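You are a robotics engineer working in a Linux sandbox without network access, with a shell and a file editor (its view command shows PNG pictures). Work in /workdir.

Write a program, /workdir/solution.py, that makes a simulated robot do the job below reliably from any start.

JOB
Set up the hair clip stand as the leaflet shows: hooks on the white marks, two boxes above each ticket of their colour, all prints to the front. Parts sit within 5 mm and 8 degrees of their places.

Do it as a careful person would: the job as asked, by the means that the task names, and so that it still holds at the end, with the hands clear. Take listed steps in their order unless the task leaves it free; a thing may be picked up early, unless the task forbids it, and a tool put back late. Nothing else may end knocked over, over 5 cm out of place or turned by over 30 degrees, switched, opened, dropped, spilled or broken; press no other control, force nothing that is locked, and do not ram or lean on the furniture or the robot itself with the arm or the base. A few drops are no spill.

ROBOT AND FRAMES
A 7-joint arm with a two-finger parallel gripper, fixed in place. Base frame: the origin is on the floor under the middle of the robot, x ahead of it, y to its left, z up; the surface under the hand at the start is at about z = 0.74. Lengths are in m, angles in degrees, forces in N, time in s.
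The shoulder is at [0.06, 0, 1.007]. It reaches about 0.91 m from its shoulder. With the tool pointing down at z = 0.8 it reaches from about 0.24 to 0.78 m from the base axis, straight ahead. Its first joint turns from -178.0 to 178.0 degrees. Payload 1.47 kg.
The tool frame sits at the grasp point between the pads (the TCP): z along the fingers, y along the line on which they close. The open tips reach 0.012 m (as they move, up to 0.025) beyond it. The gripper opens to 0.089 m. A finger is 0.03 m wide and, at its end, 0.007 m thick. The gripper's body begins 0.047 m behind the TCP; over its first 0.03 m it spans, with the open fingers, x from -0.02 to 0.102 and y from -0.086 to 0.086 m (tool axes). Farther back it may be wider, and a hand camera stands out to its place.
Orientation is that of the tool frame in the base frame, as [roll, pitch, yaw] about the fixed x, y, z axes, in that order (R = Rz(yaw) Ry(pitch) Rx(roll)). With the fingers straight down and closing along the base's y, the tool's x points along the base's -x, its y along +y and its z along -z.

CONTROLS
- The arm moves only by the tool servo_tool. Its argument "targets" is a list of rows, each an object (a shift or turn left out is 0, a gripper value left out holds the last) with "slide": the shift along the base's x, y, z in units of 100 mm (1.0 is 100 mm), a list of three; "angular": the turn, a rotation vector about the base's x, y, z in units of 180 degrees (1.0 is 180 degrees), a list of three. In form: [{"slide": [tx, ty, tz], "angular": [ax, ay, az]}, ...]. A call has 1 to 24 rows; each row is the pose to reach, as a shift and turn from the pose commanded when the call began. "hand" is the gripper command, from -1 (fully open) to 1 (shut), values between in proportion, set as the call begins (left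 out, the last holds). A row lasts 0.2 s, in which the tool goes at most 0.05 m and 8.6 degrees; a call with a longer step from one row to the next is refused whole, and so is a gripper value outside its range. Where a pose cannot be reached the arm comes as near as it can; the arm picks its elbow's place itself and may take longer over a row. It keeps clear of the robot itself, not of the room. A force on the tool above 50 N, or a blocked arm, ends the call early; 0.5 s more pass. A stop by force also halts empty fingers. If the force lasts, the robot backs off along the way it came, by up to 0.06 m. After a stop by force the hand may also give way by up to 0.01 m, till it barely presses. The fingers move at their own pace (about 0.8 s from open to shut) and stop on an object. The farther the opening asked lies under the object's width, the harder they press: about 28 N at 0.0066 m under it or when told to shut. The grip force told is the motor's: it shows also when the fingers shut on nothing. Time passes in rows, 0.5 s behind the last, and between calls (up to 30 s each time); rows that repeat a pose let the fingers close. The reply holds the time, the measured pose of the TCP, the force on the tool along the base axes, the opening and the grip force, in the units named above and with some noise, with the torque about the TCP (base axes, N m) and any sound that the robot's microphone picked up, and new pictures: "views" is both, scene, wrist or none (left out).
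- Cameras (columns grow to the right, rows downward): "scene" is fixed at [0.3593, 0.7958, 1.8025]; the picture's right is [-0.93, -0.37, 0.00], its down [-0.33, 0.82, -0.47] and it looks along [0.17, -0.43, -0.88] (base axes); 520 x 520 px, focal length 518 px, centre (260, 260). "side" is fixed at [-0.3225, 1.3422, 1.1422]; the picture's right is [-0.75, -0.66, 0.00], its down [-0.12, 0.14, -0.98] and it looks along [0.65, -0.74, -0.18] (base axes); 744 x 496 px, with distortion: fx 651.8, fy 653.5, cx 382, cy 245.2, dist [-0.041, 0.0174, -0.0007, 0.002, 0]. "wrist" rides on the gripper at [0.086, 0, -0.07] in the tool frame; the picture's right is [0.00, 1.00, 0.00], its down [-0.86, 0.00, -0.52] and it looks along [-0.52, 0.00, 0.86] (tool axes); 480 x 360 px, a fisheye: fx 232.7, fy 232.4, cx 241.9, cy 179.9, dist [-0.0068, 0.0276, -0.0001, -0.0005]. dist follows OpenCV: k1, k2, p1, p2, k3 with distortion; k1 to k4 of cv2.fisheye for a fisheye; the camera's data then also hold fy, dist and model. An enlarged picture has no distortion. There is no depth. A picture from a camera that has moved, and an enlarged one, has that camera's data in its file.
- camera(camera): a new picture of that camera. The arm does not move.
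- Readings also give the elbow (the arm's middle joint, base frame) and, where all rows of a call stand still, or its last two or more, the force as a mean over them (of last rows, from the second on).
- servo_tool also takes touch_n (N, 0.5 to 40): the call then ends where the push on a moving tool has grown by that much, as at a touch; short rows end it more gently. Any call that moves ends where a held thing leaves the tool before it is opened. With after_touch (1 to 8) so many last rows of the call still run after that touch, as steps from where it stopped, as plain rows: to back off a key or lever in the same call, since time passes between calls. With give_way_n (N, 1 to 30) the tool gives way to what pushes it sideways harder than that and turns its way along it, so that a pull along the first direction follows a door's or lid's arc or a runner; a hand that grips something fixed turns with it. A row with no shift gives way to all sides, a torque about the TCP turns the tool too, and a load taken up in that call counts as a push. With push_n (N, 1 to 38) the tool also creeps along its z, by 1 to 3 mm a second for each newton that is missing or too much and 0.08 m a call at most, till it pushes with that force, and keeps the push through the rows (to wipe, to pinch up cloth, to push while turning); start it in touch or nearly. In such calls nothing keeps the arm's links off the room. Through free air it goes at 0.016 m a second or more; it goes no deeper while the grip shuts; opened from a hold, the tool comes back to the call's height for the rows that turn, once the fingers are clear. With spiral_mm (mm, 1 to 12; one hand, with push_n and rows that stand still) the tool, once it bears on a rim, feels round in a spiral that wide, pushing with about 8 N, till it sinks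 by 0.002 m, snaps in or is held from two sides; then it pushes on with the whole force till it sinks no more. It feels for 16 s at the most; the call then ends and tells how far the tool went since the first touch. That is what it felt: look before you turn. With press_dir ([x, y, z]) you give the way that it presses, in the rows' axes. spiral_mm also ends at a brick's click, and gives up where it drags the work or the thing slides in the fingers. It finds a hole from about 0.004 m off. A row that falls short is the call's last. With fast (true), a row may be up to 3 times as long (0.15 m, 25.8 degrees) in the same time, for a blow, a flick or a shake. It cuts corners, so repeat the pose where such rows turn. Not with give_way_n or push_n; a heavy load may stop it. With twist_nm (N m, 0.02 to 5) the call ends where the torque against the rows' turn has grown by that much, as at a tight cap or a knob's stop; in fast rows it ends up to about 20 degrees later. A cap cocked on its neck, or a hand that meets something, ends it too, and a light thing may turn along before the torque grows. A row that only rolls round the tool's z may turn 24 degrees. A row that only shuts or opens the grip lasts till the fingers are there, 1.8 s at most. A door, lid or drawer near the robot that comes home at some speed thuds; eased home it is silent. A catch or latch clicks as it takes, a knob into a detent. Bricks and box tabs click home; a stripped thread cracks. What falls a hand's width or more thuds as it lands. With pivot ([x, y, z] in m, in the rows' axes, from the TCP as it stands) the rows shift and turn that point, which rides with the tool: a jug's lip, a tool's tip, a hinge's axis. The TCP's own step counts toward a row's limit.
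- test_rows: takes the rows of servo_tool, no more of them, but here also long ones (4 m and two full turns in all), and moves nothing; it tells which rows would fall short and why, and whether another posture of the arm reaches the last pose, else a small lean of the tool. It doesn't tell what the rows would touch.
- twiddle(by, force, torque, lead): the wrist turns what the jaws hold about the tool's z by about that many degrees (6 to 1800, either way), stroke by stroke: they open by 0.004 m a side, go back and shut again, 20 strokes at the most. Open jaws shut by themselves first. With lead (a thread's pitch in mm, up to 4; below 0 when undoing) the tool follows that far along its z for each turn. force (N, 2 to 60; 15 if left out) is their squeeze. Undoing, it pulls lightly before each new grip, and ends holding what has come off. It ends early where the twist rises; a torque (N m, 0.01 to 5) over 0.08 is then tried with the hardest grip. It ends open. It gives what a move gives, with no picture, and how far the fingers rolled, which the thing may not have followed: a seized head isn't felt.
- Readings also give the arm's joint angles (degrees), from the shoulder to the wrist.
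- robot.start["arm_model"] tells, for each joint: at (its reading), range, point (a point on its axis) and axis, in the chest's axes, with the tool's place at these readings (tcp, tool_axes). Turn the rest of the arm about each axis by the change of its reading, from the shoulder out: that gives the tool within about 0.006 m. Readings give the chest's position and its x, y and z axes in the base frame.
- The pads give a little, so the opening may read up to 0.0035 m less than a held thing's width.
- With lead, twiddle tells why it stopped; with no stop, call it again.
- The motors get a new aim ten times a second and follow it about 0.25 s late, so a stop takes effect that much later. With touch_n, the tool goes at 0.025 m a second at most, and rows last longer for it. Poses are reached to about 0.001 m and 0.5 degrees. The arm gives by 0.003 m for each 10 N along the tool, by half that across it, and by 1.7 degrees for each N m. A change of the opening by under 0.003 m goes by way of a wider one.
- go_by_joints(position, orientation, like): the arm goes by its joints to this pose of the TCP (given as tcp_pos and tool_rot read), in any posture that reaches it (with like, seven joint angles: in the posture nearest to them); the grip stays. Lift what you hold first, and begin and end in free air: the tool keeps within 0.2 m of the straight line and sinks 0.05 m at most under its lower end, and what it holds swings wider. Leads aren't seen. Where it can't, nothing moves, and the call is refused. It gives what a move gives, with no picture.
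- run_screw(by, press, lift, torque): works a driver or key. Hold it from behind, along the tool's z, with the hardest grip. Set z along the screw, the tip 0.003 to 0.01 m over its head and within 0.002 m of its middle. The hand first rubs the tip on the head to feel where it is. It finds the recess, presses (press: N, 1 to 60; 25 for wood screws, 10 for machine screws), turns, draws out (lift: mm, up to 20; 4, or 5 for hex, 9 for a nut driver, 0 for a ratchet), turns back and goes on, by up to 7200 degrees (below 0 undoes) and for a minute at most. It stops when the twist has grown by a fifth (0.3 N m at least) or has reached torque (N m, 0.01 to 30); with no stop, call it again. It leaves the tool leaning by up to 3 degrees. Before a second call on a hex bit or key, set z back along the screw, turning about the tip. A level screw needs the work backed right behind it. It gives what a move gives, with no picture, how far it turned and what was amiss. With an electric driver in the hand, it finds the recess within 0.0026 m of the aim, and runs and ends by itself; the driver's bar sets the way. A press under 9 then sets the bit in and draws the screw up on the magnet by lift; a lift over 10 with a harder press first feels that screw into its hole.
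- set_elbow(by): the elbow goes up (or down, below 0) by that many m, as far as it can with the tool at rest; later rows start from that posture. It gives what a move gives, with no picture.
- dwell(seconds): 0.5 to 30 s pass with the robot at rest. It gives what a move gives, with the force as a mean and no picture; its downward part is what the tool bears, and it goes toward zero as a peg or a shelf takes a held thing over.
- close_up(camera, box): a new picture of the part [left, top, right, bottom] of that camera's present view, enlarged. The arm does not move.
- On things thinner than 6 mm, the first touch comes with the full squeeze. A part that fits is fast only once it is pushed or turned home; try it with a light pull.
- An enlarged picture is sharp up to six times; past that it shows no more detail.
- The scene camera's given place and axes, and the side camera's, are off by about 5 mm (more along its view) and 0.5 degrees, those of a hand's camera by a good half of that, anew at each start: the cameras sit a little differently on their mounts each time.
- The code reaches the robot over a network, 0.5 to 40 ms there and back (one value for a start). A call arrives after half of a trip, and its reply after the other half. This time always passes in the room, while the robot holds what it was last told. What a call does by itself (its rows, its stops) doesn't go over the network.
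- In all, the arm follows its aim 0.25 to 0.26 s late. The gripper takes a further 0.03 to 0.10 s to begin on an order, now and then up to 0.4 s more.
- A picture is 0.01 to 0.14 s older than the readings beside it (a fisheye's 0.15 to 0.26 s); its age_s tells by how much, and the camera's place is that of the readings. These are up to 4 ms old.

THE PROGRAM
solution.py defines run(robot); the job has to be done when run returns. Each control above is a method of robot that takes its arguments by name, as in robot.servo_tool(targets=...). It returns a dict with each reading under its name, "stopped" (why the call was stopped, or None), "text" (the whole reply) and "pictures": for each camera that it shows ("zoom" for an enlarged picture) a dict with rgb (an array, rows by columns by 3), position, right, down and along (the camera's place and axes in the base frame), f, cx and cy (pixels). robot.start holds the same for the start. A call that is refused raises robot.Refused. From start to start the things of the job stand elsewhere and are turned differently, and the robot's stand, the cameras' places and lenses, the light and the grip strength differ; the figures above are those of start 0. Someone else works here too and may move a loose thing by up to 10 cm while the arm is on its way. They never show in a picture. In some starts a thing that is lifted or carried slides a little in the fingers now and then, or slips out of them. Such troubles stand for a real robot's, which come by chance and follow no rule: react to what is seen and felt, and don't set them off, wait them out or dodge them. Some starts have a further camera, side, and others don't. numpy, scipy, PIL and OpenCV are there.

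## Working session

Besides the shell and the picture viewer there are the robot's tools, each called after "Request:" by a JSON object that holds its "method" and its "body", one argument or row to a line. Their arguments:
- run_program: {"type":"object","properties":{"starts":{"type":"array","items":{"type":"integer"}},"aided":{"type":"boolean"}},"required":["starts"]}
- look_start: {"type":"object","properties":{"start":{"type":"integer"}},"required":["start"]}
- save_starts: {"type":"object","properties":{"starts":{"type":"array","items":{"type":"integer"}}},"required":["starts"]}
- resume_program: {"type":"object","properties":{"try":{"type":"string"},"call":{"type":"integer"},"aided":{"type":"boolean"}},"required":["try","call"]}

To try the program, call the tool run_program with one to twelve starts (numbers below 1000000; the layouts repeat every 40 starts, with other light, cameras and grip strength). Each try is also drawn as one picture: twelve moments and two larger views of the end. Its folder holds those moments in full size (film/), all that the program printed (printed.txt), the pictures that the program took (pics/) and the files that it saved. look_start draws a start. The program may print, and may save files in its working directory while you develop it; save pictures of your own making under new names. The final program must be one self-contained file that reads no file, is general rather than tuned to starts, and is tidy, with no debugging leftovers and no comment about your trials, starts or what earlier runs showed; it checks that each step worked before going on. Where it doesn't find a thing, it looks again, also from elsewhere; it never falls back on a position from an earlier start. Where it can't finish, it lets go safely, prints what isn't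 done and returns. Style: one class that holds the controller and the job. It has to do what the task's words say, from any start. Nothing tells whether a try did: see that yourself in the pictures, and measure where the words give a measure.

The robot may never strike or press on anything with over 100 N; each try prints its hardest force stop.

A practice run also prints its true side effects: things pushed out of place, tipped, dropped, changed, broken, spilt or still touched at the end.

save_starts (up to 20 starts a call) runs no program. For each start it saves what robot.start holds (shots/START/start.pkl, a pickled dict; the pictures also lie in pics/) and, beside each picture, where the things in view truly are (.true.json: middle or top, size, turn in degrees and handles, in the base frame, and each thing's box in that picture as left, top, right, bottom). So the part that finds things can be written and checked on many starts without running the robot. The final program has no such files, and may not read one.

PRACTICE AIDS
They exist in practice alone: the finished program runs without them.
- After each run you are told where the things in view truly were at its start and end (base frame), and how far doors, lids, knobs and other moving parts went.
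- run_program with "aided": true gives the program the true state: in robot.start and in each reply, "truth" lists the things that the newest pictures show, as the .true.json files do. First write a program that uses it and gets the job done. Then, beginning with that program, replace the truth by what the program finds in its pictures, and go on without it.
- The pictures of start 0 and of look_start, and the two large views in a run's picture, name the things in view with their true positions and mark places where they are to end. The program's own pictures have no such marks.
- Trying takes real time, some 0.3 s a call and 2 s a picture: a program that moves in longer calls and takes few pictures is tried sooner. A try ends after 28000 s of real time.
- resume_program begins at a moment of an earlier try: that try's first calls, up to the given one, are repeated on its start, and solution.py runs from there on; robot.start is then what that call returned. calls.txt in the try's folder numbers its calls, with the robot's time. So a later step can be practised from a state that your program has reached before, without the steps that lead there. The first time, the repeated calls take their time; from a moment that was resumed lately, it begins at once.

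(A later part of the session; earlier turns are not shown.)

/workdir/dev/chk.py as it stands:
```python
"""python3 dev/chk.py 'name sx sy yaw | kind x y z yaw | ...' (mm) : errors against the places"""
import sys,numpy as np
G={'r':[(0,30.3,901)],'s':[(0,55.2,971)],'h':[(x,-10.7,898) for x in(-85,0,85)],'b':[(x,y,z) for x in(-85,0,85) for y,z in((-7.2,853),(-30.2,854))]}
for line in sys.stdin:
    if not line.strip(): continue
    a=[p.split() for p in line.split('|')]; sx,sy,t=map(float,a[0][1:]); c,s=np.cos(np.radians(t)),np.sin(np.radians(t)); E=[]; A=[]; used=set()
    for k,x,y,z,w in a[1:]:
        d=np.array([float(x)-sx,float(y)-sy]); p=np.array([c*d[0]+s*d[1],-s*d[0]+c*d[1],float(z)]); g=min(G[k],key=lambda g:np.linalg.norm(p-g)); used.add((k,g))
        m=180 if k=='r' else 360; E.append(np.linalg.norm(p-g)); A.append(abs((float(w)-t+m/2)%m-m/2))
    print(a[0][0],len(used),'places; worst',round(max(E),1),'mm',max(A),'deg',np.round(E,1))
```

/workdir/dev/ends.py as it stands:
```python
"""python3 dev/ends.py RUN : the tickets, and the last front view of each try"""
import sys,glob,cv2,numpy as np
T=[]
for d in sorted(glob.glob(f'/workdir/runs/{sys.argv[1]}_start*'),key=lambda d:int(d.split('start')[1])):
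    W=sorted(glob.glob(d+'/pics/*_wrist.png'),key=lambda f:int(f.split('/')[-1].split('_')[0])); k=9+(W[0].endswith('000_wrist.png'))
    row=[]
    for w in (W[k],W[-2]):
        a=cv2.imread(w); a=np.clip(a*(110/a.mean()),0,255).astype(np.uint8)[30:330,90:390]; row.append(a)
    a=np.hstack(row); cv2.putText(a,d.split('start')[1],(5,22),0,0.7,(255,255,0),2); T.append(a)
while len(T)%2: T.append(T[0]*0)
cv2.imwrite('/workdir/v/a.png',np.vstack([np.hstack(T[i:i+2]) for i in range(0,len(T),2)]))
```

```bash
cd /workdir && md5sum solution.py && python3 dev/ends.py 047 && python3 dev/chk.py <<E
120 575 263 -172|r 579 234 901 8|s 583 209 971 -172|h 575 274 898 -172|b 659 282 853 -172|b 656 303 854 -172|h 490 262 898 -172|b 572 294 854 -172|b 575 272 853 -172|h 658 285 898 -172|b 488 283 854 -173|b 491 259 853 -172
121 585 154 -81|r 615 158 901 -81|s 639 162 971 -81|h 575 152 898 -81|b 542 233 854 -81|b 564 236 853 -81|h 588 69 898 -81|b 578 153 853 -81|b 555 149 854 -81|h 562 236 898 -81|b 569 66 854 -81|b 591 69 853 -81
122 517 -317 55|r 492 -299 901 55|s 470 -286 971 55|h 476 -394 898 55|b 494 -406 854 55|b 474 -392 853 55|h 526 -322 898 55|b 524 -321 853 56|b 543 -334 854 55|h 575 -251 898 55|b 591 -262 854 55|b 573 -250 853 55
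123 518 161 -89|r 548 161 901 91|s 573 162 971 -89|h 506 246 898 -89|b 509 246 853 -88|b 485 246 854 -89|h 507 161 898 -89|b 488 161 854 -89|b 510 161 853 -89|h 509 76 898 -89|b 489 75 854 -89|b 512 76 853 -89
124 504 246 -100|r 534 240 901 80|s 559 236 971 -100|h 510 332 898 -100|b 512 331 853 -100|b 490 335 854 -101|h 494 248 898 -100|b 475 251 854 -101|b 496 247 853 -101|h 479 164 898 -100|b 459 168 854 -100|b 482 164 853 -100
125 506 274 -162|r 516 245 901 -162|s 522 221 971 -162|h 585 311 898 -162|b 586 308 853 -162|b 579 329 854 -162|h 502 284 898 -162|b 496 303 854 -162|b 503 281 853 -162|h 422 257 898 -162|b 422 256 853 -161|b 416 277 854 -162
126 563 162 67|r 535 174 901 -113|s 512 185 971 67|h 540 80 898 67|b 539 80 853 68|b 559 72 854 67|h 572 158 898 67|b 591 151 854 67|b 570 159 853 67|h 605 236 898 67|b 624 229 854 67|b 603 237 853 67
127 605 298 -6|r 609 328 901 -6|s 611 353 971 -6|h 690 279 898 -6|b 520 299 853 -6|b 518 277 854 -6|h 520 296 898 -6|b 606 291 853 -5|b 603 267 854 -5|h 605 288 898 -6|b 688 259 854 -6|b 689 281 853 -6
128 515 204 -6|r 518 233 901 -6|s 521 259 971 -6|h 430 202 898 -6|b 428 182 854 -6|b 430 206 853 -6|h 513 193 898 -6|b 511 174 854 -6|b 514 197 853 -6|h 599 184 898 -6|b 598 165 854 -6|b 600 188 853 -6
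129 674 137 -172|r 678 108 901 -172|s 682 82 971 -172|h 757 160 898 -172|b 758 157 853 -172|b 754 179 854 -172|h 590 136 898 -172|b 674 146 853 -172|b 671 168 854 -172|h 673 148 898 -172|b 587 156 854 -172|b 590 134 853 -172
E
```

```text
32e37c2c64749976f9352a5174e1f70d  solution.py
120 11 places; worst 2.4 mm 1.0 deg [1.  0.7 1.5 0.8 2.  0.7 1.6 2.1 0.5 2.4 1.4]
121 11 places; worst 1.0 mm 0.0 deg [0.7 0.8 0.7 0.3 1.  0.7 0.2 0.3 0.9 0.9 0.2]
122 11 places; worst 2.7 mm 1.0 deg [0.6 1.9 1.6 2.3 1.3 1.2 1.1 1.3 2.6 2.7 2. ]
123 11 places; worst 1.4 mm 1.0 deg [0.6 0.2 0.3 0.3 1.4 0.4 0.6 0.8 0.3 0.6 0.3]
124 11 places; worst 1.8 mm 1.0 deg [0.8 0.8 1.8 0.3 1.  0.6 0.8 0.9 0.3 0.7 0.5]
125 11 places; worst 1.7 mm 1.0 deg [0.7 1.2 1.6 1.6 1.5 0.7 0.7 0.8 0.9 1.7 0.6]
126 11 places; worst 2.8 mm 1.0 deg [0.2 1.4 0.6 2.8 1.4 0.9 0.8 0.4 1.1 0.6 0.5]
127 11 places; worst 1.8 mm 1.0 deg [0.8 0.3 1.7 0.8 0.7 0.7 1.8 1.5 1.3 1.6 1. ]
128 11 places; worst 1.6 mm 0.0 deg [1.1 0.3 0.7 1.1 0.4 1.  0.8 0.3 0.8 1.6 1.2]
129 11 places; worst 2.1 mm 0.0 deg [1.  0.5 0.7 1.3 0.3 1.7 2.1 1.6 0.6 1.7 2.1]
```

View /workdir/v/a.png

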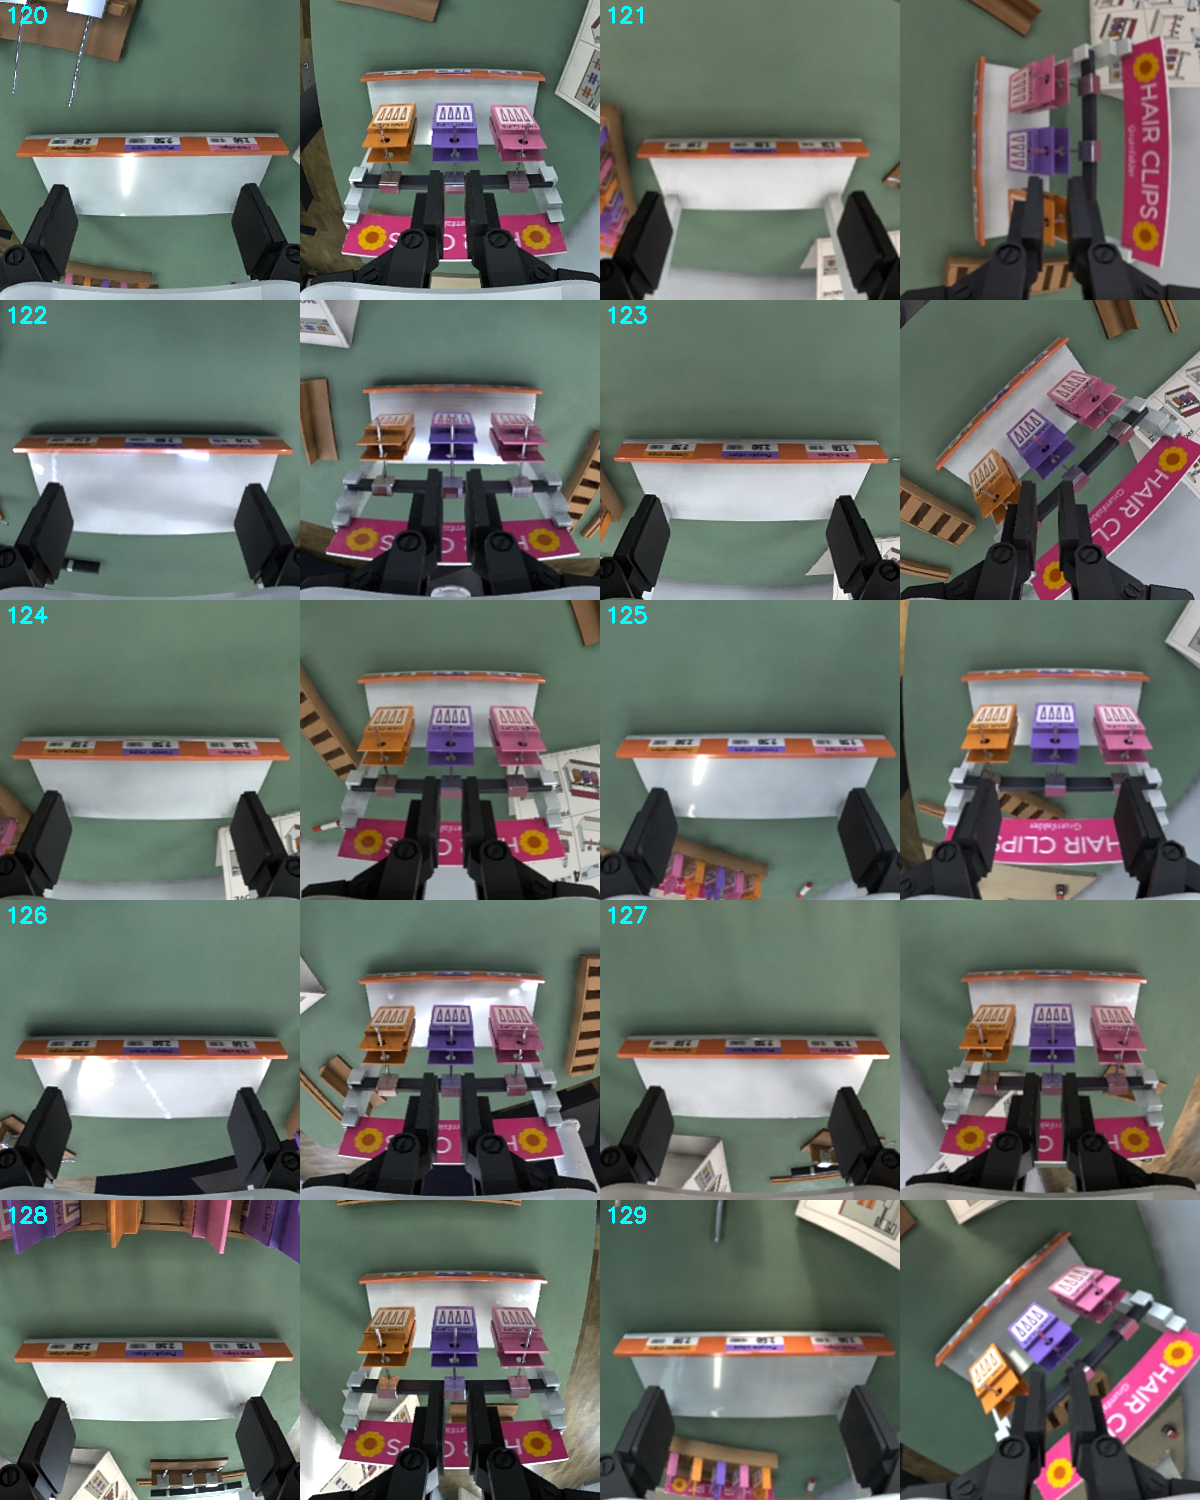

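Request:
{"method": "run_program", "body": {
  "starts": [130,131,132,133,134,135,136,137,138,139]
}}

```text
start 130: the program ran to its end; ended at 590 s after 392 calls; force stops 0; side effects: none; picture: runs/048_start130/film.png
truly, at the start (base frame, m): peg stand middle [0.424, 0.149, 0.85], turned 104.0 degrees; hook bar middle [0.398, 0.568, 0.755], turned 3.0 degrees; header sign middle [0.378, -0.22, 0.775], turned 158.0 degrees; bar hook middle [0.329, 0.384, 0.773], turned 21.0 degrees; hair clip box middle [0.423, -0.073, 0.794], turned -88.0 degrees; hair clip box middle [0.555, -0.068, 0.794], turned -88.0 degrees; bar hook middle [0.38, 0.404, 0.773], turned 21.0 degrees; hair clip box middle [0.379, -0.075, 0.794], turned -88.0 degrees; hair clip box middle [0.511, -0.07, 0.794], turned -88.0 degrees; bar hook middle [0.431, 0.423, 0.773], turned 21.0 degrees; hair clip box middle [0.467, -0.072, 0.794], turned -88.0 degrees; hair clip box middle [0.599, -0.066, 0.794], turned -88.0 degrees; hook holder middle [0.369, 0.432, 0.762], turned 21.0 degrees
truly, at the end (base frame, m): peg stand middle [0.424, 0.149, 0.85], turned 104.0 degrees; hook bar middle [0.395, 0.142, 0.901], turned -76.0 degrees; header sign middle [0.372, 0.136, 0.971], turned 104.0 degrees; bar hook middle [0.456, 0.069, 0.898], turned 104.0 degrees; hair clip box middle [0.477, 0.074, 0.854], turned 104.0 degrees; hair clip box middle [0.454, 0.068, 0.853], turned 104.0 degrees; bar hook middle [0.435, 0.151, 0.898], turned 104.0 degrees; hair clip box middle [0.434, 0.151, 0.853], turned 104.0 degrees; hair clip box middle [0.454, 0.156, 0.854], turned 104.0 degrees; bar hook middle [0.414, 0.233, 0.898], turned 104.0 degrees; hair clip box middle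 [0.433, 0.238, 0.854], turned 104.0 degrees; hair clip box middle [0.413, 0.233, 0.853], turned 105.0 degrees; slotted carton middle [0.489, -0.071, 0.756], turned -88.0 degrees; sign holder middle [0.378, -0.219, 0.75], turned -21.0 degrees

start 131: the program ran to its end; ended at 560 s after 384 calls; force stops 0; side effects: none; picture: runs/048_start131/film.png
truly, at the start (base frame, m): peg stand middle [0.495, 0.279, 0.85], turned -91.0 degrees; hook bar middle [0.406, 0.749, 0.751], turned -158.0 degrees; header sign middle [0.52, -0.136, 0.775], turned -176.0 degrees; bar hook middle [0.378, 0.511, 0.773], turned 9.0 degrees; hair clip box middle [0.464, 0.036, 0.794], turned -117.0 degrees; hair clip box middle [0.581, -0.024, 0.794], turned -117.0 degrees; bar hook middle [0.432, 0.519, 0.773], turned 9.0 degrees; hair clip box middle [0.424, 0.056, 0.794], turned -117.0 degrees; hair clip box middle [0.542, -0.004, 0.794], turned -117.0 degrees; bar hook middle [0.487, 0.527, 0.773], turned 9.0 degrees; hair clip box middle [0.503, 0.016, 0.794], turned -117.0 degrees; hair clip box middle [0.62, -0.044, 0.794], turned -117.0 degrees; hook holder middle [0.428, 0.549, 0.762], turned 9.0 degrees; bar holder middle [0.406, 0.64, 0.745], turned 0.0 degrees
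truly, at the end (base frame, m): peg stand middle [0.495, 0.279, 0.85], turned -91.0 degrees; hook bar middle [0.524, 0.278, 0.901], turned 89.0 degrees; header sign middle [0.55, 0.278, 0.971], turned -91.0 degrees; bar hook middle [0.484, 0.281, 0.898], turned -91.0 degrees; hair clip box middle [0.487, 0.365, 0.853], turned -91.0 degrees; hair clip box middle [0.466, 0.365, 0.854], turned -91.0 degrees; bar hook middle [0.486, 0.365, 0.898], turned -91.0 degrees; hair clip box middle [0.487, 0.281, 0.853], turned -91.0 degrees; hair clip box middle [0.463, 0.281, 0.854], turned -91.0 degrees; bar hook middle [0.482, 0.194, 0.898], turned -91.0 degrees; hair clip box middle [0.485, 0.194, 0.853], turned -91.0 degrees; hair clip box middle [0.462, 0.195, 0.854], turned -91.0 degrees; hook holder middle [0.428, 0.55, 0.762], turned 9.0 degrees; leaflet middle [0.725, 0.589, 0.873], turned -85.0 degrees; bar holder middle [0.406, 0.64, 0.745], turned 0.0 degrees

start 132: the program ran to its end; ended at 612 s after 393 calls; force stops 0; side effects: none; picture: runs/048_start132/film.png
truly, at the start (base frame, m): peg stand middle [0.525, 0.159, 0.85], turned -137.0 degrees; hook bar middle [0.419, 0.554, 0.755], turned 3.0 degrees; header sign middle [0.438, -0.305, 0.775], turned -155.0 degrees; bar hook middle [0.372, 0.419, 0.773], turned 7.0 degrees; hair clip box middle [0.364, -0.123, 0.794], turned -96.0 degrees; hair clip box middle [0.496, -0.137, 0.794], turned -96.0 degrees; bar hook middle [0.427, 0.425, 0.773], turned 7.0 degrees; hair clip box middle [0.321, -0.119, 0.794], turned -96.0 degrees; hair clip box middle [0.452, -0.132, 0.794], turned -96.0 degrees; bar hook middle [0.482, 0.431, 0.773], turned 7.0 degrees; hair clip box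 middle [0.408, -0.128, 0.794], turned -96.0 degrees; hair clip box middle [0.539, -0.141, 0.794], turned -96.0 degrees; hook holder middle [0.423, 0.455, 0.762], turned 7.0 degrees; bar holder middle [0.419, 0.554, 0.745], turned 3.0 degrees
truly, at the end (base frame, m): peg stand middle [0.525, 0.159, 0.85], turned -137.0 degrees; hook bar middle [0.546, 0.137, 0.901], turned -137.0 degrees; header sign middle [0.562, 0.118, 0.971], turned -137.0 degrees; bar hook middle [0.518, 0.166, 0.898], turned -137.0 degrees; hair clip box middle [0.567, 0.238, 0.854], turned -137.0 degrees; hair clip box middle [0.582, 0.222, 0.853], turned -137.0 degrees; bar hook middle [0.456, 0.109, 0.898], turned -137.0 degrees; hair clip box middle [0.504, 0.181, 0.854], turned -138.0 degrees; hair clip box middle [0.52, 0.164, 0.853], turned -137.0 degrees; bar hook middle [0.58, 0.224, 0.898], turned -137.0 degrees; hair clip box middle [0.442, 0.124, 0.854], turned -137.0 degrees; hair clip box middle [0.456, 0.108, 0.853], turned -137.0 degrees; hook holder middle [0.424, 0.454, 0.762], turned 6.0 degrees; leaflet middle [0.726, 0.556, 0.873], turned -85.0 degrees
the bar slipped out of the fingers

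start 133: the program ran to its end; ended at 794 s after 507 calls; force stops 0; side effects: none; picture: runs/048_start133/film.png
truly, at the start (base frame, m): peg stand middle [0.566, 0.151, 0.85], turned -160.0 degrees; hook bar middle [0.433, 0.617, 0.755], turned -8.0 degrees; header sign middle [0.448, -0.224, 0.775], turned 160.0 degrees; bar hook middle [0.369, 0.39, 0.773], turned 26.0 degrees; hair clip box middle [0.353, -0.093, 0.794], turned -84.0 degrees; hair clip box middle [0.484, -0.079, 0.794], turned -84.0 degrees; bar hook middle [0.419, 0.415, 0.773], turned 26.0 degrees; hair clip box middle [0.309, -0.097, 0.794], turned -84.0 degrees; hair clip box middle [0.441, -0.084, 0.794], turned -84.0 degrees; bar hook middle [0.468, 0.439, 0.773], turned 26.0 degrees; hair clip box middle [0.397, -0.088, 0.794], turned -84.0 degrees; hair clip box middle [0.528, -0.074, 0.794], turned -84.0 degrees; hook holder middle [0.405, 0.442, 0.762], turned 26.0 degrees
truly, at the end (base frame, m): peg stand middle [0.566, 0.151, 0.85], turned -160.0 degrees; hook bar middle [0.577, 0.124, 0.901], turned 20.0 degrees; header sign middle [0.586, 0.1, 0.971], turned -160.0 degrees; bar hook middle [0.562, 0.161, 0.898], turned -160.0 degrees; hair clip box middle [0.635, 0.21, 0.854], turned -160.0 degrees; hair clip box middle [0.642, 0.189, 0.853], turned -160.0 degrees; bar hook middle [0.642, 0.19, 0.898], turned -160.0 degrees; hair clip box middle [0.555, 0.179, 0.854], turned -160.0 degrees; hair clip box middle [0.563, 0.159, 0.853], turned -160.0 degrees; bar hook middle [0.483, 0.132, 0.898], turned -160.0 degrees; hair clip box middle [0.477, 0.149, 0.854], turned -160.0 degrees; hair clip box middle [0.485, 0.129, 0.853], turned -160.0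 degrees
the box slipped out of the fingers
the rear orange box is not on the stand
the box slipped out of the fingers
the rear orange box is not on the stand

start 134: the program ran to its end; ended at 574 s after 387 calls; force stops 0; side effects: none; picture: runs/048_start134/film.png
truly, at the start (base frame, m): peg stand middle [0.502, 0.228, 0.85], turned 89.0 degrees; hook bar middle [0.493, 0.722, 0.751], turned 8.0 degrees; header sign middle [0.46, -0.197, 0.775], turned -166.0 degrees; bar hook middle [0.328, 0.463, 0.773], turned 30.0 degrees; hair clip box middle [0.409, -0.024, 0.794], turned -111.0 degrees; hair clip box middle [0.532, -0.071, 0.794], turned -111.0 degrees; bar hook middle [0.376, 0.49, 0.773], turned 30.0 degrees; hair clip box middle [0.368, -0.008, 0.794], turned -111.0 degrees; hair clip box middle [0.491, -0.055, 0.794], turned -111.0 degrees; bar hook middle [0.423, 0.518, 0.773], turned 30.0 degrees; hair clip box middle [0.45, -0.04, 0.794], turned -111.0 degrees; hair clip box middle [0.573, -0.086, 0.794], turned -111.0 degrees; hook holder middle [0.36, 0.517, 0.762], turned 30.0 degrees
truly, at the end (base frame, m): peg stand middle [0.502, 0.228, 0.85], turned 89.0 degrees; hook bar middle [0.472, 0.228, 0.901], turned 89.0 degrees; header sign middle [0.446, 0.228, 0.971], turned 89.0 degrees; bar hook middle [0.512, 0.228, 0.898], turned 89.0 degrees; hair clip box middle [0.509, 0.143, 0.853], turned 89.0 degrees; hair clip box middle [0.53, 0.143, 0.854], turned 89.0 degrees; bar hook middle [0.514, 0.313, 0.898], turned 89.0 degrees; hair clip box middle [0.534, 0.228, 0.854], turned 89.0 degrees; hair clip box middle [0.509, 0.229, 0.853], turned 90.0 degrees; bar hook middle [0.511, 0.143, 0.898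], turned 89.0 degrees; hair clip box middle [0.532, 0.313, 0.854], turned 90.0 degrees; hair clip box middle [0.512, 0.313, 0.853], turned 89.0 degrees; slotted carton middle [0.468, -0.047, 0.756], turned -111.0 degrees

start 135: the program ran to its end; ended at 524 s after 352 calls; force stops 0; side effects: none; picture: runs/048_start135/film.png
truly, at the start (base frame, m): peg stand middle [0.503, 0.283, 0.85], turned -163.0 degrees; hook bar middle [0.505, 0.583, 0.751], turned 5.0 degrees; header sign middle [0.448, -0.147, 0.775], turned -177.0 degrees; bar hook middle [0.379, 0.475, 0.773], turned 2.0 degrees; hair clip box middle [0.483, -0.025, 0.794], turned -101.0 degrees; hair clip box middle [0.613, -0.05, 0.794], turned -101.0 degrees; bar hook middle [0.434, 0.477, 0.773], turned 2.0 degrees; hair clip box middle [0.44, -0.017, 0.794], turned -101.0 degrees; hair clip box middle [0.57, -0.042, 0.794], turned -101.0 degrees; bar hook middle [0.489, 0.479, 0.773], turned 2.0 degrees; hair clip box middle [0.526, -0.034, 0.794], turned -101.0 degrees; hair clip box middle [0.656, -0.058, 0.794], turned -101.0 degrees; slotted carton middle [0.548, -0.038, 0.756], turned -101.0 degrees; sign holder middle [0.448, -0.147, 0.75], turned 3.0 degrees
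truly, at the end (base frame, m): peg stand middle [0.503, 0.283, 0.85], turned -163.0 degrees; hook bar middle [0.512, 0.255, 0.901], turned 17.0 degrees; header sign middle [0.518, 0.231, 0.971], turned -164.0 degrees; bar hook middle [0.419, 0.269, 0.898], turned -163.0 degrees; hair clip box middle [0.576, 0.337, 0.854], turned -163.0 degrees; hair clip box middle [0.583, 0.315, 0.853], turned -164.0 degrees; bar hook middle [0.582, 0.318, 0.898], turned -163.0 degrees; hair clip box middle [0.5, 0.291, 0.853], turned -163.0 degrees; hair clip box middle [0.493, 0.313, 0.854], turned -163.0 degrees; bar hook middle [0.499, 0.293, 0.898], turned -163.0 degrees; hair clip box middle [0.413, 0.289, 0.854], turned -164.0 degrees; hair clip box middle [0.42, 0.266, 0.853], turned -163.0 degrees; hook holder middle [0.433, 0.508, 0.762], turned 2.0 degrees

start 136: the program ran to its end; ended at 537 s after 377 calls; force stops 0; side effects: none; picture: runs/048_start136/film.png
truly, at the start (base frame, m): peg stand middle [0.59, 0.24, 0.85], turned -14.0 degrees; hook bar middle [0.515, 0.671, 0.755], turned -14.0 degrees; header sign middle [0.471, -0.203, 0.775], turned 175.0 degrees; bar hook middle [0.396, 0.521, 0.773], turned -32.0 degrees; hair clip box middle [0.372, -0.061, 0.794], turned -64.0 degrees; hair clip box middle [0.49, -0.002, 0.794], turned -64.0 degrees; bar hook middle [0.442, 0.491, 0.773], turned -32.0 degrees; hair clip box middle [0.332, -0.08, 0.794], turned -64.0 degrees; hair clip box middle [0.45, -0.021, 0.794], turned -64.0 degrees; bar hook middle [0.489, 0.462, 0.773], turned -32.0 degrees; hair clip box middle [0.411, -0.041, 0.794], turned -64.0 degrees; hair clip box middle [0.529, 0.018, 0.794], turned -64.0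 degrees; hook holder middle [0.458, 0.517, 0.762], turned -32.0 degrees; slotted carton middle [0.431, -0.031, 0.756], turned -64.0 degrees
truly, at the end (base frame, m): peg stand middle [0.59, 0.24, 0.85], turned -14.0 degrees; hook bar middle [0.597, 0.269, 0.901], turned -14.0 degrees; header sign middle [0.602, 0.294, 0.971], turned -14.0 degrees; bar hook middle [0.505, 0.251, 0.898], turned -14.0 degrees; hair clip box middle [0.499, 0.23, 0.854], turned -15.0 degrees; hair clip box middle [0.506, 0.253, 0.853], turned -14.0 degrees; bar hook middle [0.587, 0.23, 0.898], turned -14.0 degrees; hair clip box middle [0.582, 0.209, 0.854], turned -14.0 degrees; hair clip box middle [0.588, 0.232, 0.853], turned -14.0 degrees; bar hook middle [0.669, 0.209, 0.898], turned -14.0 degrees; hair clip box middle [0.665, 0.189, 0.854], turned -16.0 degrees; hair clip box middle [0.67, 0.212, 0.853], turned -14.0 degrees; slotted carton middle [0.43, -0.031, 0.756], turned -64.0 degrees

start 137: the program ran to its end; ended at 541 s after 364 calls; force stops 0; side effects: none; picture: runs/048_start137/film.png
truly, at the start (base frame, m): peg stand middle [0.441, 0.291, 0.85], turned 0.0 degrees; hook bar middle [0.417, 0.673, 0.751], turned -6.0 degrees; header sign middle [0.423, -0.163, 0.775], turned 162.0 degrees; bar hook middle [0.254, 0.471, 0.761], turned -15.0 degrees; hair clip box middle [0.395, 0.033, 0.794], turned -91.0 degrees; hair clip box middle [0.527, 0.031, 0.794], turned -91.0 degrees; bar hook middle [0.341, 0.434, 0.773], turned 9.0 degrees; hair clip box middle [0.351, 0.034, 0.794], turned -91.0 degrees; hair clip box middle [0.483, 0.031, 0.794], turned -91.0 degrees; bar hook middle [0.395, 0.443, 0.773], turned 9.0 degrees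; hair clip box middle [0.439, 0.032, 0.794], turned -91.0 degrees; hair clip box middle [0.571, 0.03, 0.794], turned -91.0 degrees; hook holder middle [0.336, 0.464, 0.762], turned 9.0 degrees
truly, at the end (base frame, m): peg stand middle [0.441, 0.291, 0.85], turned 0.0 degrees; hook bar middle [0.442, 0.321, 0.901], turned 0.0 degrees; header sign middle [0.443, 0.347, 0.971], turned 0.0 degrees; bar hook middle [0.441, 0.281, 0.898], turned 0.0 degrees; hair clip box middle [0.357, 0.284, 0.853], turned 0.0 degrees; hair clip box middle [0.357, 0.26, 0.854], turned 0.0 degrees; bar hook middle [0.357, 0.281, 0.898], turned 0.0 degrees; hair clip box middle [0.441, 0.261, 0.854], turned 0.0 degrees; hair clip box middle [0.442, 0.283, 0.853], turned -1.0 degrees; bar hook middle [0.527, 0.28, 0.898], turned 0.0 degrees; hair clip box middle [0.527, 0.259, 0.854], turned 0.0 degrees; hair clip box middle [0.527, 0.283, 0.853], turned 0.0 degrees; slotted carton middle [0.461, 0.032, 0.756], turned -91.0 degrees; hook holder middle [0.337, 0.463, 0.762], turned 9.0 degrees; leaflet middle [0.749, 0.518, 0.873], turned -85.0 degrees
the box slipped out of the fingers

start 138: the program ran to its end; ended at 759 s after 455 calls; force stops 0; side effects: none; picture: runs/048_start138/film.png
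truly, at the start (base frame, m): peg stand middle [0.557, -0.351, 0.85], turned 90.0 degrees; hook bar middle [0.921, 0.031, 0.751], turned -67.0 degrees; header sign middle [0.297, -0.601, 0.775], turned 141.0 degrees; bar hook middle [0.61, -0.02, 0.773], turned -41.0 degrees; hair clip box middle [0.299, -0.418, 0.794], turned -136.0 degrees; hair clip box middle [0.39, -0.513, 0.794], turned -136.0 degrees; bar hook middle [0.651, -0.057, 0.773], turned -41.0 degrees; hair clip box middle [0.268, -0.386, 0.794], turned -136.0 degrees; hair clip box middle [0.36, -0.482, 0.794], turned -136.0 degrees; bar hook middle [0.692, -0.093, 0.773], turned -41.0 degrees; hair clip box middle [0.329, -0.45, 0.794], turned -136.0 degrees; hair clip box middle [0.421, -0.545, 0.794], turned -136.0 degrees
truly, at the end (base frame, m): peg stand middle [0.557, -0.351, 0.85], turned 90.0 degrees; hook bar middle [0.527, -0.351, 0.901], turned 90.0 degrees; header sign middle [0.501, -0.353, 0.971], turned 90.0 degrees; bar hook middle [0.567, -0.266, 0.898], turned 90.0 degrees; hair clip box middle [0.588, -0.436, 0.854], turned 90.0 degrees; hair clip box middle [0.563, -0.436, 0.853], turned 90.0 degrees; bar hook middle [0.567, -0.436, 0.898], turned 90.0 degrees; hair clip box middle [0.586, -0.353, 0.854], turned 90.0 degrees; hair clip box middle [0.564, -0.353, 0.853], turned 90.0 degrees; bar hook middle [0.567, -0.353, 0.898], turned 90.0 degrees; hair clip box middle [0.563, -0.266, 0.853], turned 90.0 degrees; hair clip box middle [0.586, -0.266, 0.854], turned 90.0 degrees; slotted carton middle [0.344, -0.465, 0.756], turned -136.0 degrees; sign holder middle [0.296, -0.602, 0.75], turned -38.0 degrees
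the hook slipped out of the fingers

start 139: the program ran to its end; ended at 661 s after 416 calls; force stops 0; side effects: none; picture: runs/048_start139/film.png
truly, at the start (base frame, m): peg stand middle [0.524, 0.199, 0.85], turned 158.0 degrees; hook bar middle [0.54, 0.649, 0.751], turned 174.0 degrees; header sign middle [0.477, -0.304, 0.775], turned -179.0 degrees; bar hook middle [0.446, 0.416, 0.773], turned -8.0 degrees; hair clip box middle [0.487, -0.068, 0.794], turned -69.0 degrees; hair clip box middle [0.61, -0.019, 0.794], turned -69.0 degrees; bar hook middle [0.501, 0.409, 0.773], turned -8.0 degrees; hair clip box middle [0.446, -0.084, 0.794], turned -69.0 degrees; hair clip box middle [0.569, -0.036, 0.794], turned -69.0 degrees; bar hook middle [0.555, 0.401, 0.773], turned -8.0 degrees; hair clip box middle [0.528, -0.052, 0.794], turned -69.0 degrees; hair clip box middle [0.651, -0.003, 0.794], turned -69.0 degrees
truly, at the end (base frame, m): peg stand middle [0.524, 0.199, 0.85], turned 158.0 degrees; hook bar middle [0.513, 0.172, 0.901], turned -22.0 degrees; header sign middle [0.503, 0.148, 0.971], turned 158.0 degrees; bar hook middle [0.607, 0.178, 0.898], turned 158.0 degrees; hair clip box middle [0.614, 0.196, 0.854], turned 158.0 degrees; hair clip box middle [0.605, 0.175, 0.853], turned 158.0 degrees; bar hook middle [0.527, 0.209, 0.898], turned 158.0 degrees; hair clip box middle [0.526, 0.207, 0.853], turned 158.0 degrees; hair clip box middle [0.534, 0.228, 0.854], turned 159.0 degrees; bar hook middle [0.448, 0.241, 0.898], turned 158.0 degrees; hair clip box middle [0.456, 0.26, 0.854], turned 159.0 degrees; hair clip box middle [0.447, 0.237, 0.853], turned 159.0 degrees; slotted carton middle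 [0.548, -0.044, 0.756], turned -69.0 degrees; hook holder middle [0.505, 0.438, 0.762], turned -8.0 degrees; leaflet middle [0.819, 0.485, 0.873], turned -89.0 degrees
```

```bash
cd /workdir && md5sum solution.py && python3 dev/ends.py 048 && python3 dev/chk.py <<E
130 424 149 104|r 395 142 901 -76|s 372 136 971 104|h 456 69 898 104|b 477 74 854 104|b 454 68 853 104|h 435 151 898 104|b 434 151 853 104|b 454 156 854 104|h 414 233 898 104|b 433 238 854 104|b 413 233 853 105
131 495 279 -91|r 524 278 901 89|s 550 278 971 -91|h 484 281 898 -91|b 487 365 853 -91|b 466 365 854 -91|h 486 365 898 -91|b 487 281 853 -91|b 463 281 854 -91|h 482 194 898 -91|b 485 194 853 -91|b 462 195 854 -91
132 525 159 -137|r 546 137 901 -137|s 562 118 971 -137|h 518 166 898 -137|b 567 238 854 -137|b 582 222 853 -137|h 456 109 898 -137|b 504 181 854 -138|b 520 164 853 -137|h 580 224 898 -137|b 442 124 854 -137|b 456 108 853 -137
133 566 151 -160|r 577 124 901 20|s 586 100 971 -160|h 562 161 898 -160|b 635 210 854 -160|b 642 189 853 -160|h 642 190 898 -160|b 555 179 854 -160|b 563 159 853 -160|h 483 132 898 -160|b 477 149 854 -160|b 485 129 853 -160
134 502 228 89|r 472 228 901 89|s 446 228 971 89|h 512 228 898 89|b 509 143 853 89|b 530 143 854 89|h 514 313 898 89|b 534 228 854 89|b 509 229 853 90|h 511 143 898 89|b 532 313 854 90|b 512 313 853 89
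135 503 283 -163|r 512 255 901 17|s 518 231 971 -164|h 419 269 898 -163|b 576 337 854 -163|b 583 315 853 -164|h 582 318 898 -163|b 500 291 853 -163|b 493 313 854 -163|h 499 293 898 -163|b 413 289 854 -164|b 420 266 853 -163
136 590 240 -14|r 597 269 901 -14|s 602 294 971 -14|h 505 251 898 -14|b 499 230 854 -15|b 506 253 853 -14|h 587 230 898 -14|b 582 209 854 -14|b 588 232 853 -14|h 669 209 898 -14|b 665 189 854 -16|b 670 212 853 -14
137 441 291 0|r 442 321 901 0|s 443 347 971 0|h 441 281 898 0|b 357 284 853 0|b 357 260 854 0|h 357 281 898 0|b 441 261 854 0|b 442 283 853 -1|h 527 280 898 0|b 527 259 854 0|b 527 283 853 0
138 557 -351 90|r 527 -351 901 90|s 501 -353 971 90|h 567 -266 898 90|b 588 -436 854 90|b 563 -436 853 90|h 567 -436 898 90|b 586 -353 854 90|b 564 -353 853 90|h 567 -353 898 90|b 563 -266 853 90|b 586 -266 854 90
139 524 199 158|r 513 172 901 -22|s 503 148 971 158|h 607 178 898 158|b 614 196 854 158|b 605 175 853 158|h 527 209 898 158|b 526 207 853 158|b 534 228 854 159|h 448 241 898 158|b 456 260 854 159|b 447 237 853 159
E
echo; for d in runs/04[245678]_start1*; do t=$(grep -v '^$' $d/printed.txt | tr '\n' ';'); [ -n "$t" ] && echo "$d: $t"; done
echo; grep -nE "open\(|pickle|imread|imwrite|np\.load|np\.save|truth|import " solution.py; grep -c "^class " solution.py; grep -n "^class " solution.py; python3 -m py_compile solution.py && echo compiles
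```

```text
32e37c2c64749976f9352a5174e1f70d  solution.py
130 11 places; worst 3.1 mm 1.0 deg [0.5 1.6 1.1 3.1 2.5 0.9 3.  0.8 1.1 0.8 2.6]
131 11 places; worst 2.5 mm 0.0 deg [1.4 0.2 1.8 2.5 0.6 0.9 2.  2.3 0.8 1.3 1.4]
132 11 places; worst 2.6 mm 1.0 deg [0.4 0.9 0.9 1.1 0.3 0.5 0.4 0.3 0.8 0.9 2.6]
133 11 places; worst 2.6 mm 0.0 deg [1.6 1.4 0.3 1.6 2.6 0.2 0.8 1.3 0.5 1.8 1.4]
134 11 places; worst 1.9 mm 1.0 deg [0.6 1.3 0.7 1.3 0.9 0.3 1.9 1.1 0.3 1.8 1.3]
135 11 places; worst 2.0 mm 1.0 deg [1.  1.4 0.7 0.6 0.9 0.8 1.4 1.6 0.9 2.  1. ]
136 11 places; worst 1.8 mm 2.0 deg [0.5 1.4 0.8 1.8 0.6 0.6 1.8 1.  0.9 1.1 0.9]
137 11 places; worst 2.2 mm 1.0 deg [1.  2.2 0.7 1.  1.3 1.2 0.2 1.3 1.  2.1 1.3]
138 11 places; worst 2.3 mm 0.0 deg [0.3 2.2 0.7 0.8 1.2 0.7 2.3 2.  2.1 1.2 1.2]
139 11 places; worst 1.6 mm 1.0 deg [1.1 0.4 0.9 0.8 1.3 1.  1.5 1.6 1.2 1.3 1. ]

runs/042_start100: the box did not go in;the box is not where it was;there is no way to grip the box;
runs/042_start103: the hook slipped out of the fingers;
runs/044_start106: the box is not where it was;the box is not where it was;
runs/045_start108: the bar slipped out of the fingers;the hook slipped out of the fingers;
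runs/045_start109: the bar is not where it was;
runs/046_start113: the sign has shifted too far in the fingers;
runs/046_start115: the hand cannot be lined up;the sign slipped out of the fingers;
runs/046_start117: the bar slipped out of the fingers;
runs/046_start118: the bar is not where it was;
runs/047_start120: the hook slipped out of the fingers;
runs/047_start122: the bar slipped out of the fingers;
runs/047_start127: the box slipped out of the fingers;
runs/047_start129: there is no way to grip the box;
runs/048_start132: the bar slipped out of the fingers;
runs/048_start133: the box slipped out of the fingers;the rear orange box is not on the stand;the box slipped out of the fingers;the rear orange box is not on the stand;
runs/048_start137: the box slipped out of the fingers;
runs/048_start138: the hook slipped out of the fingers;

7:import itertools
8:import warnings
9:from collections import Counter, defaultdict
10:from types import SimpleNamespace as Record
12:import cv2
13:import numpy as np
14:from scipy.spatial.transform import Rotation
1
1111:class HairClipStand:
compiles
```

View /workdir/v/a.png

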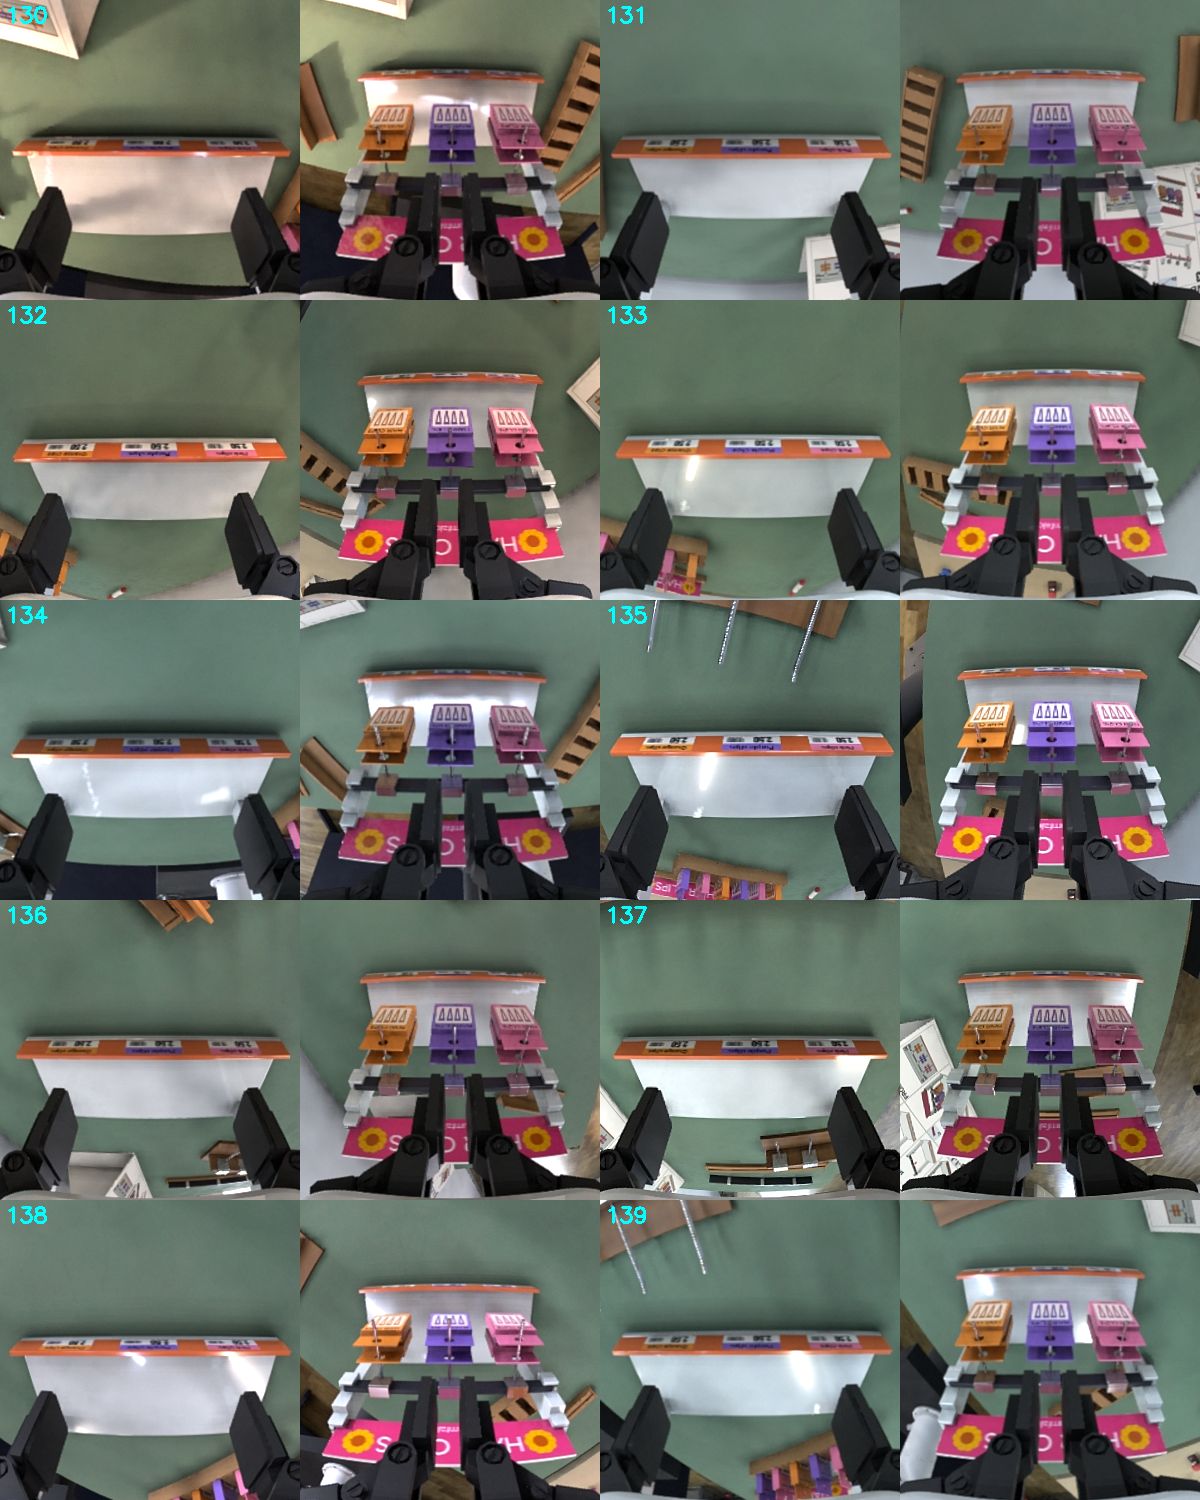

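View /workdir/runs/048_start133/film.png

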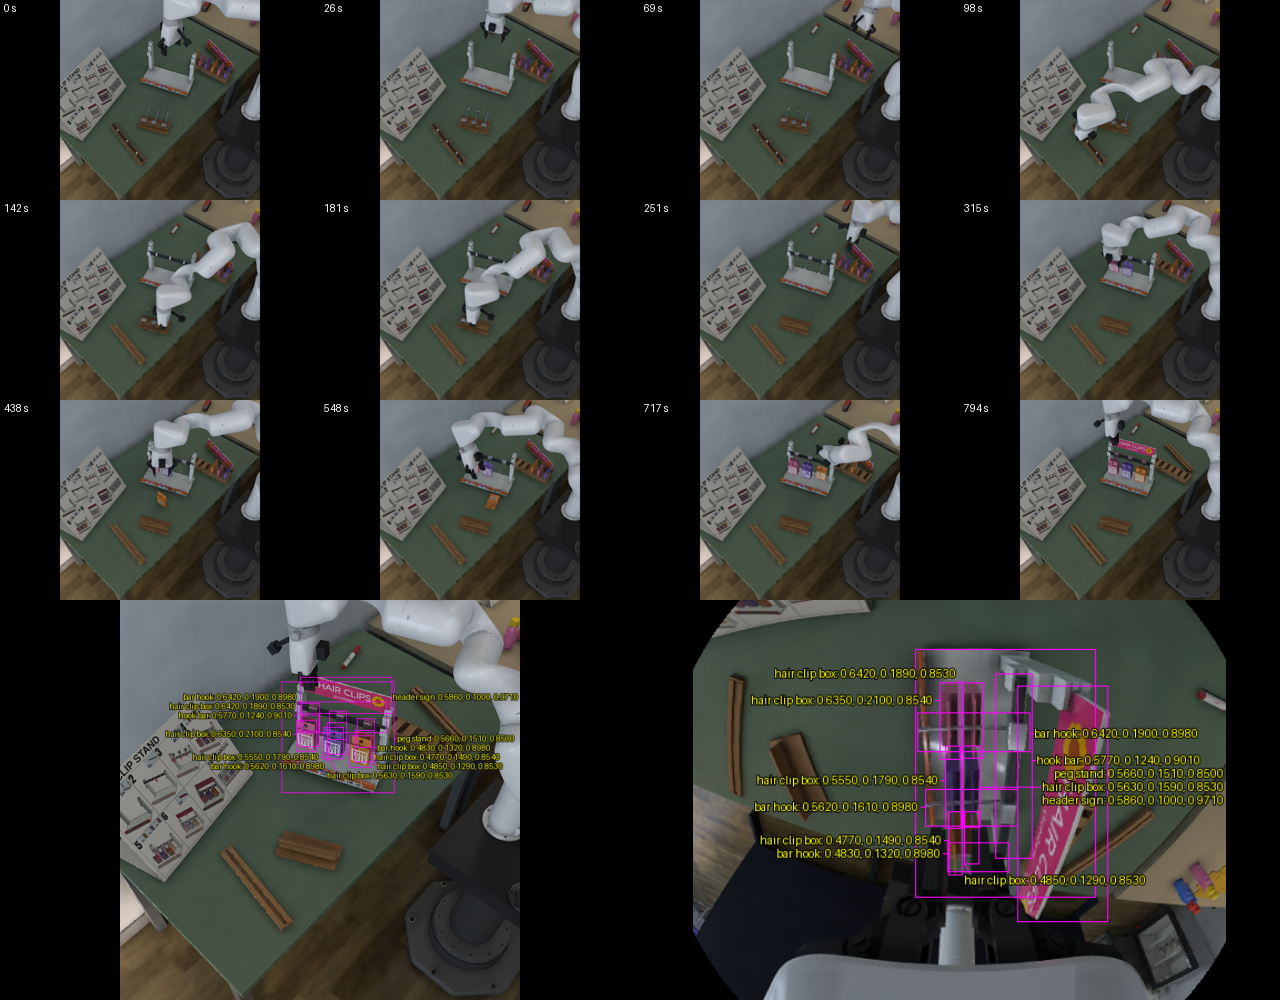

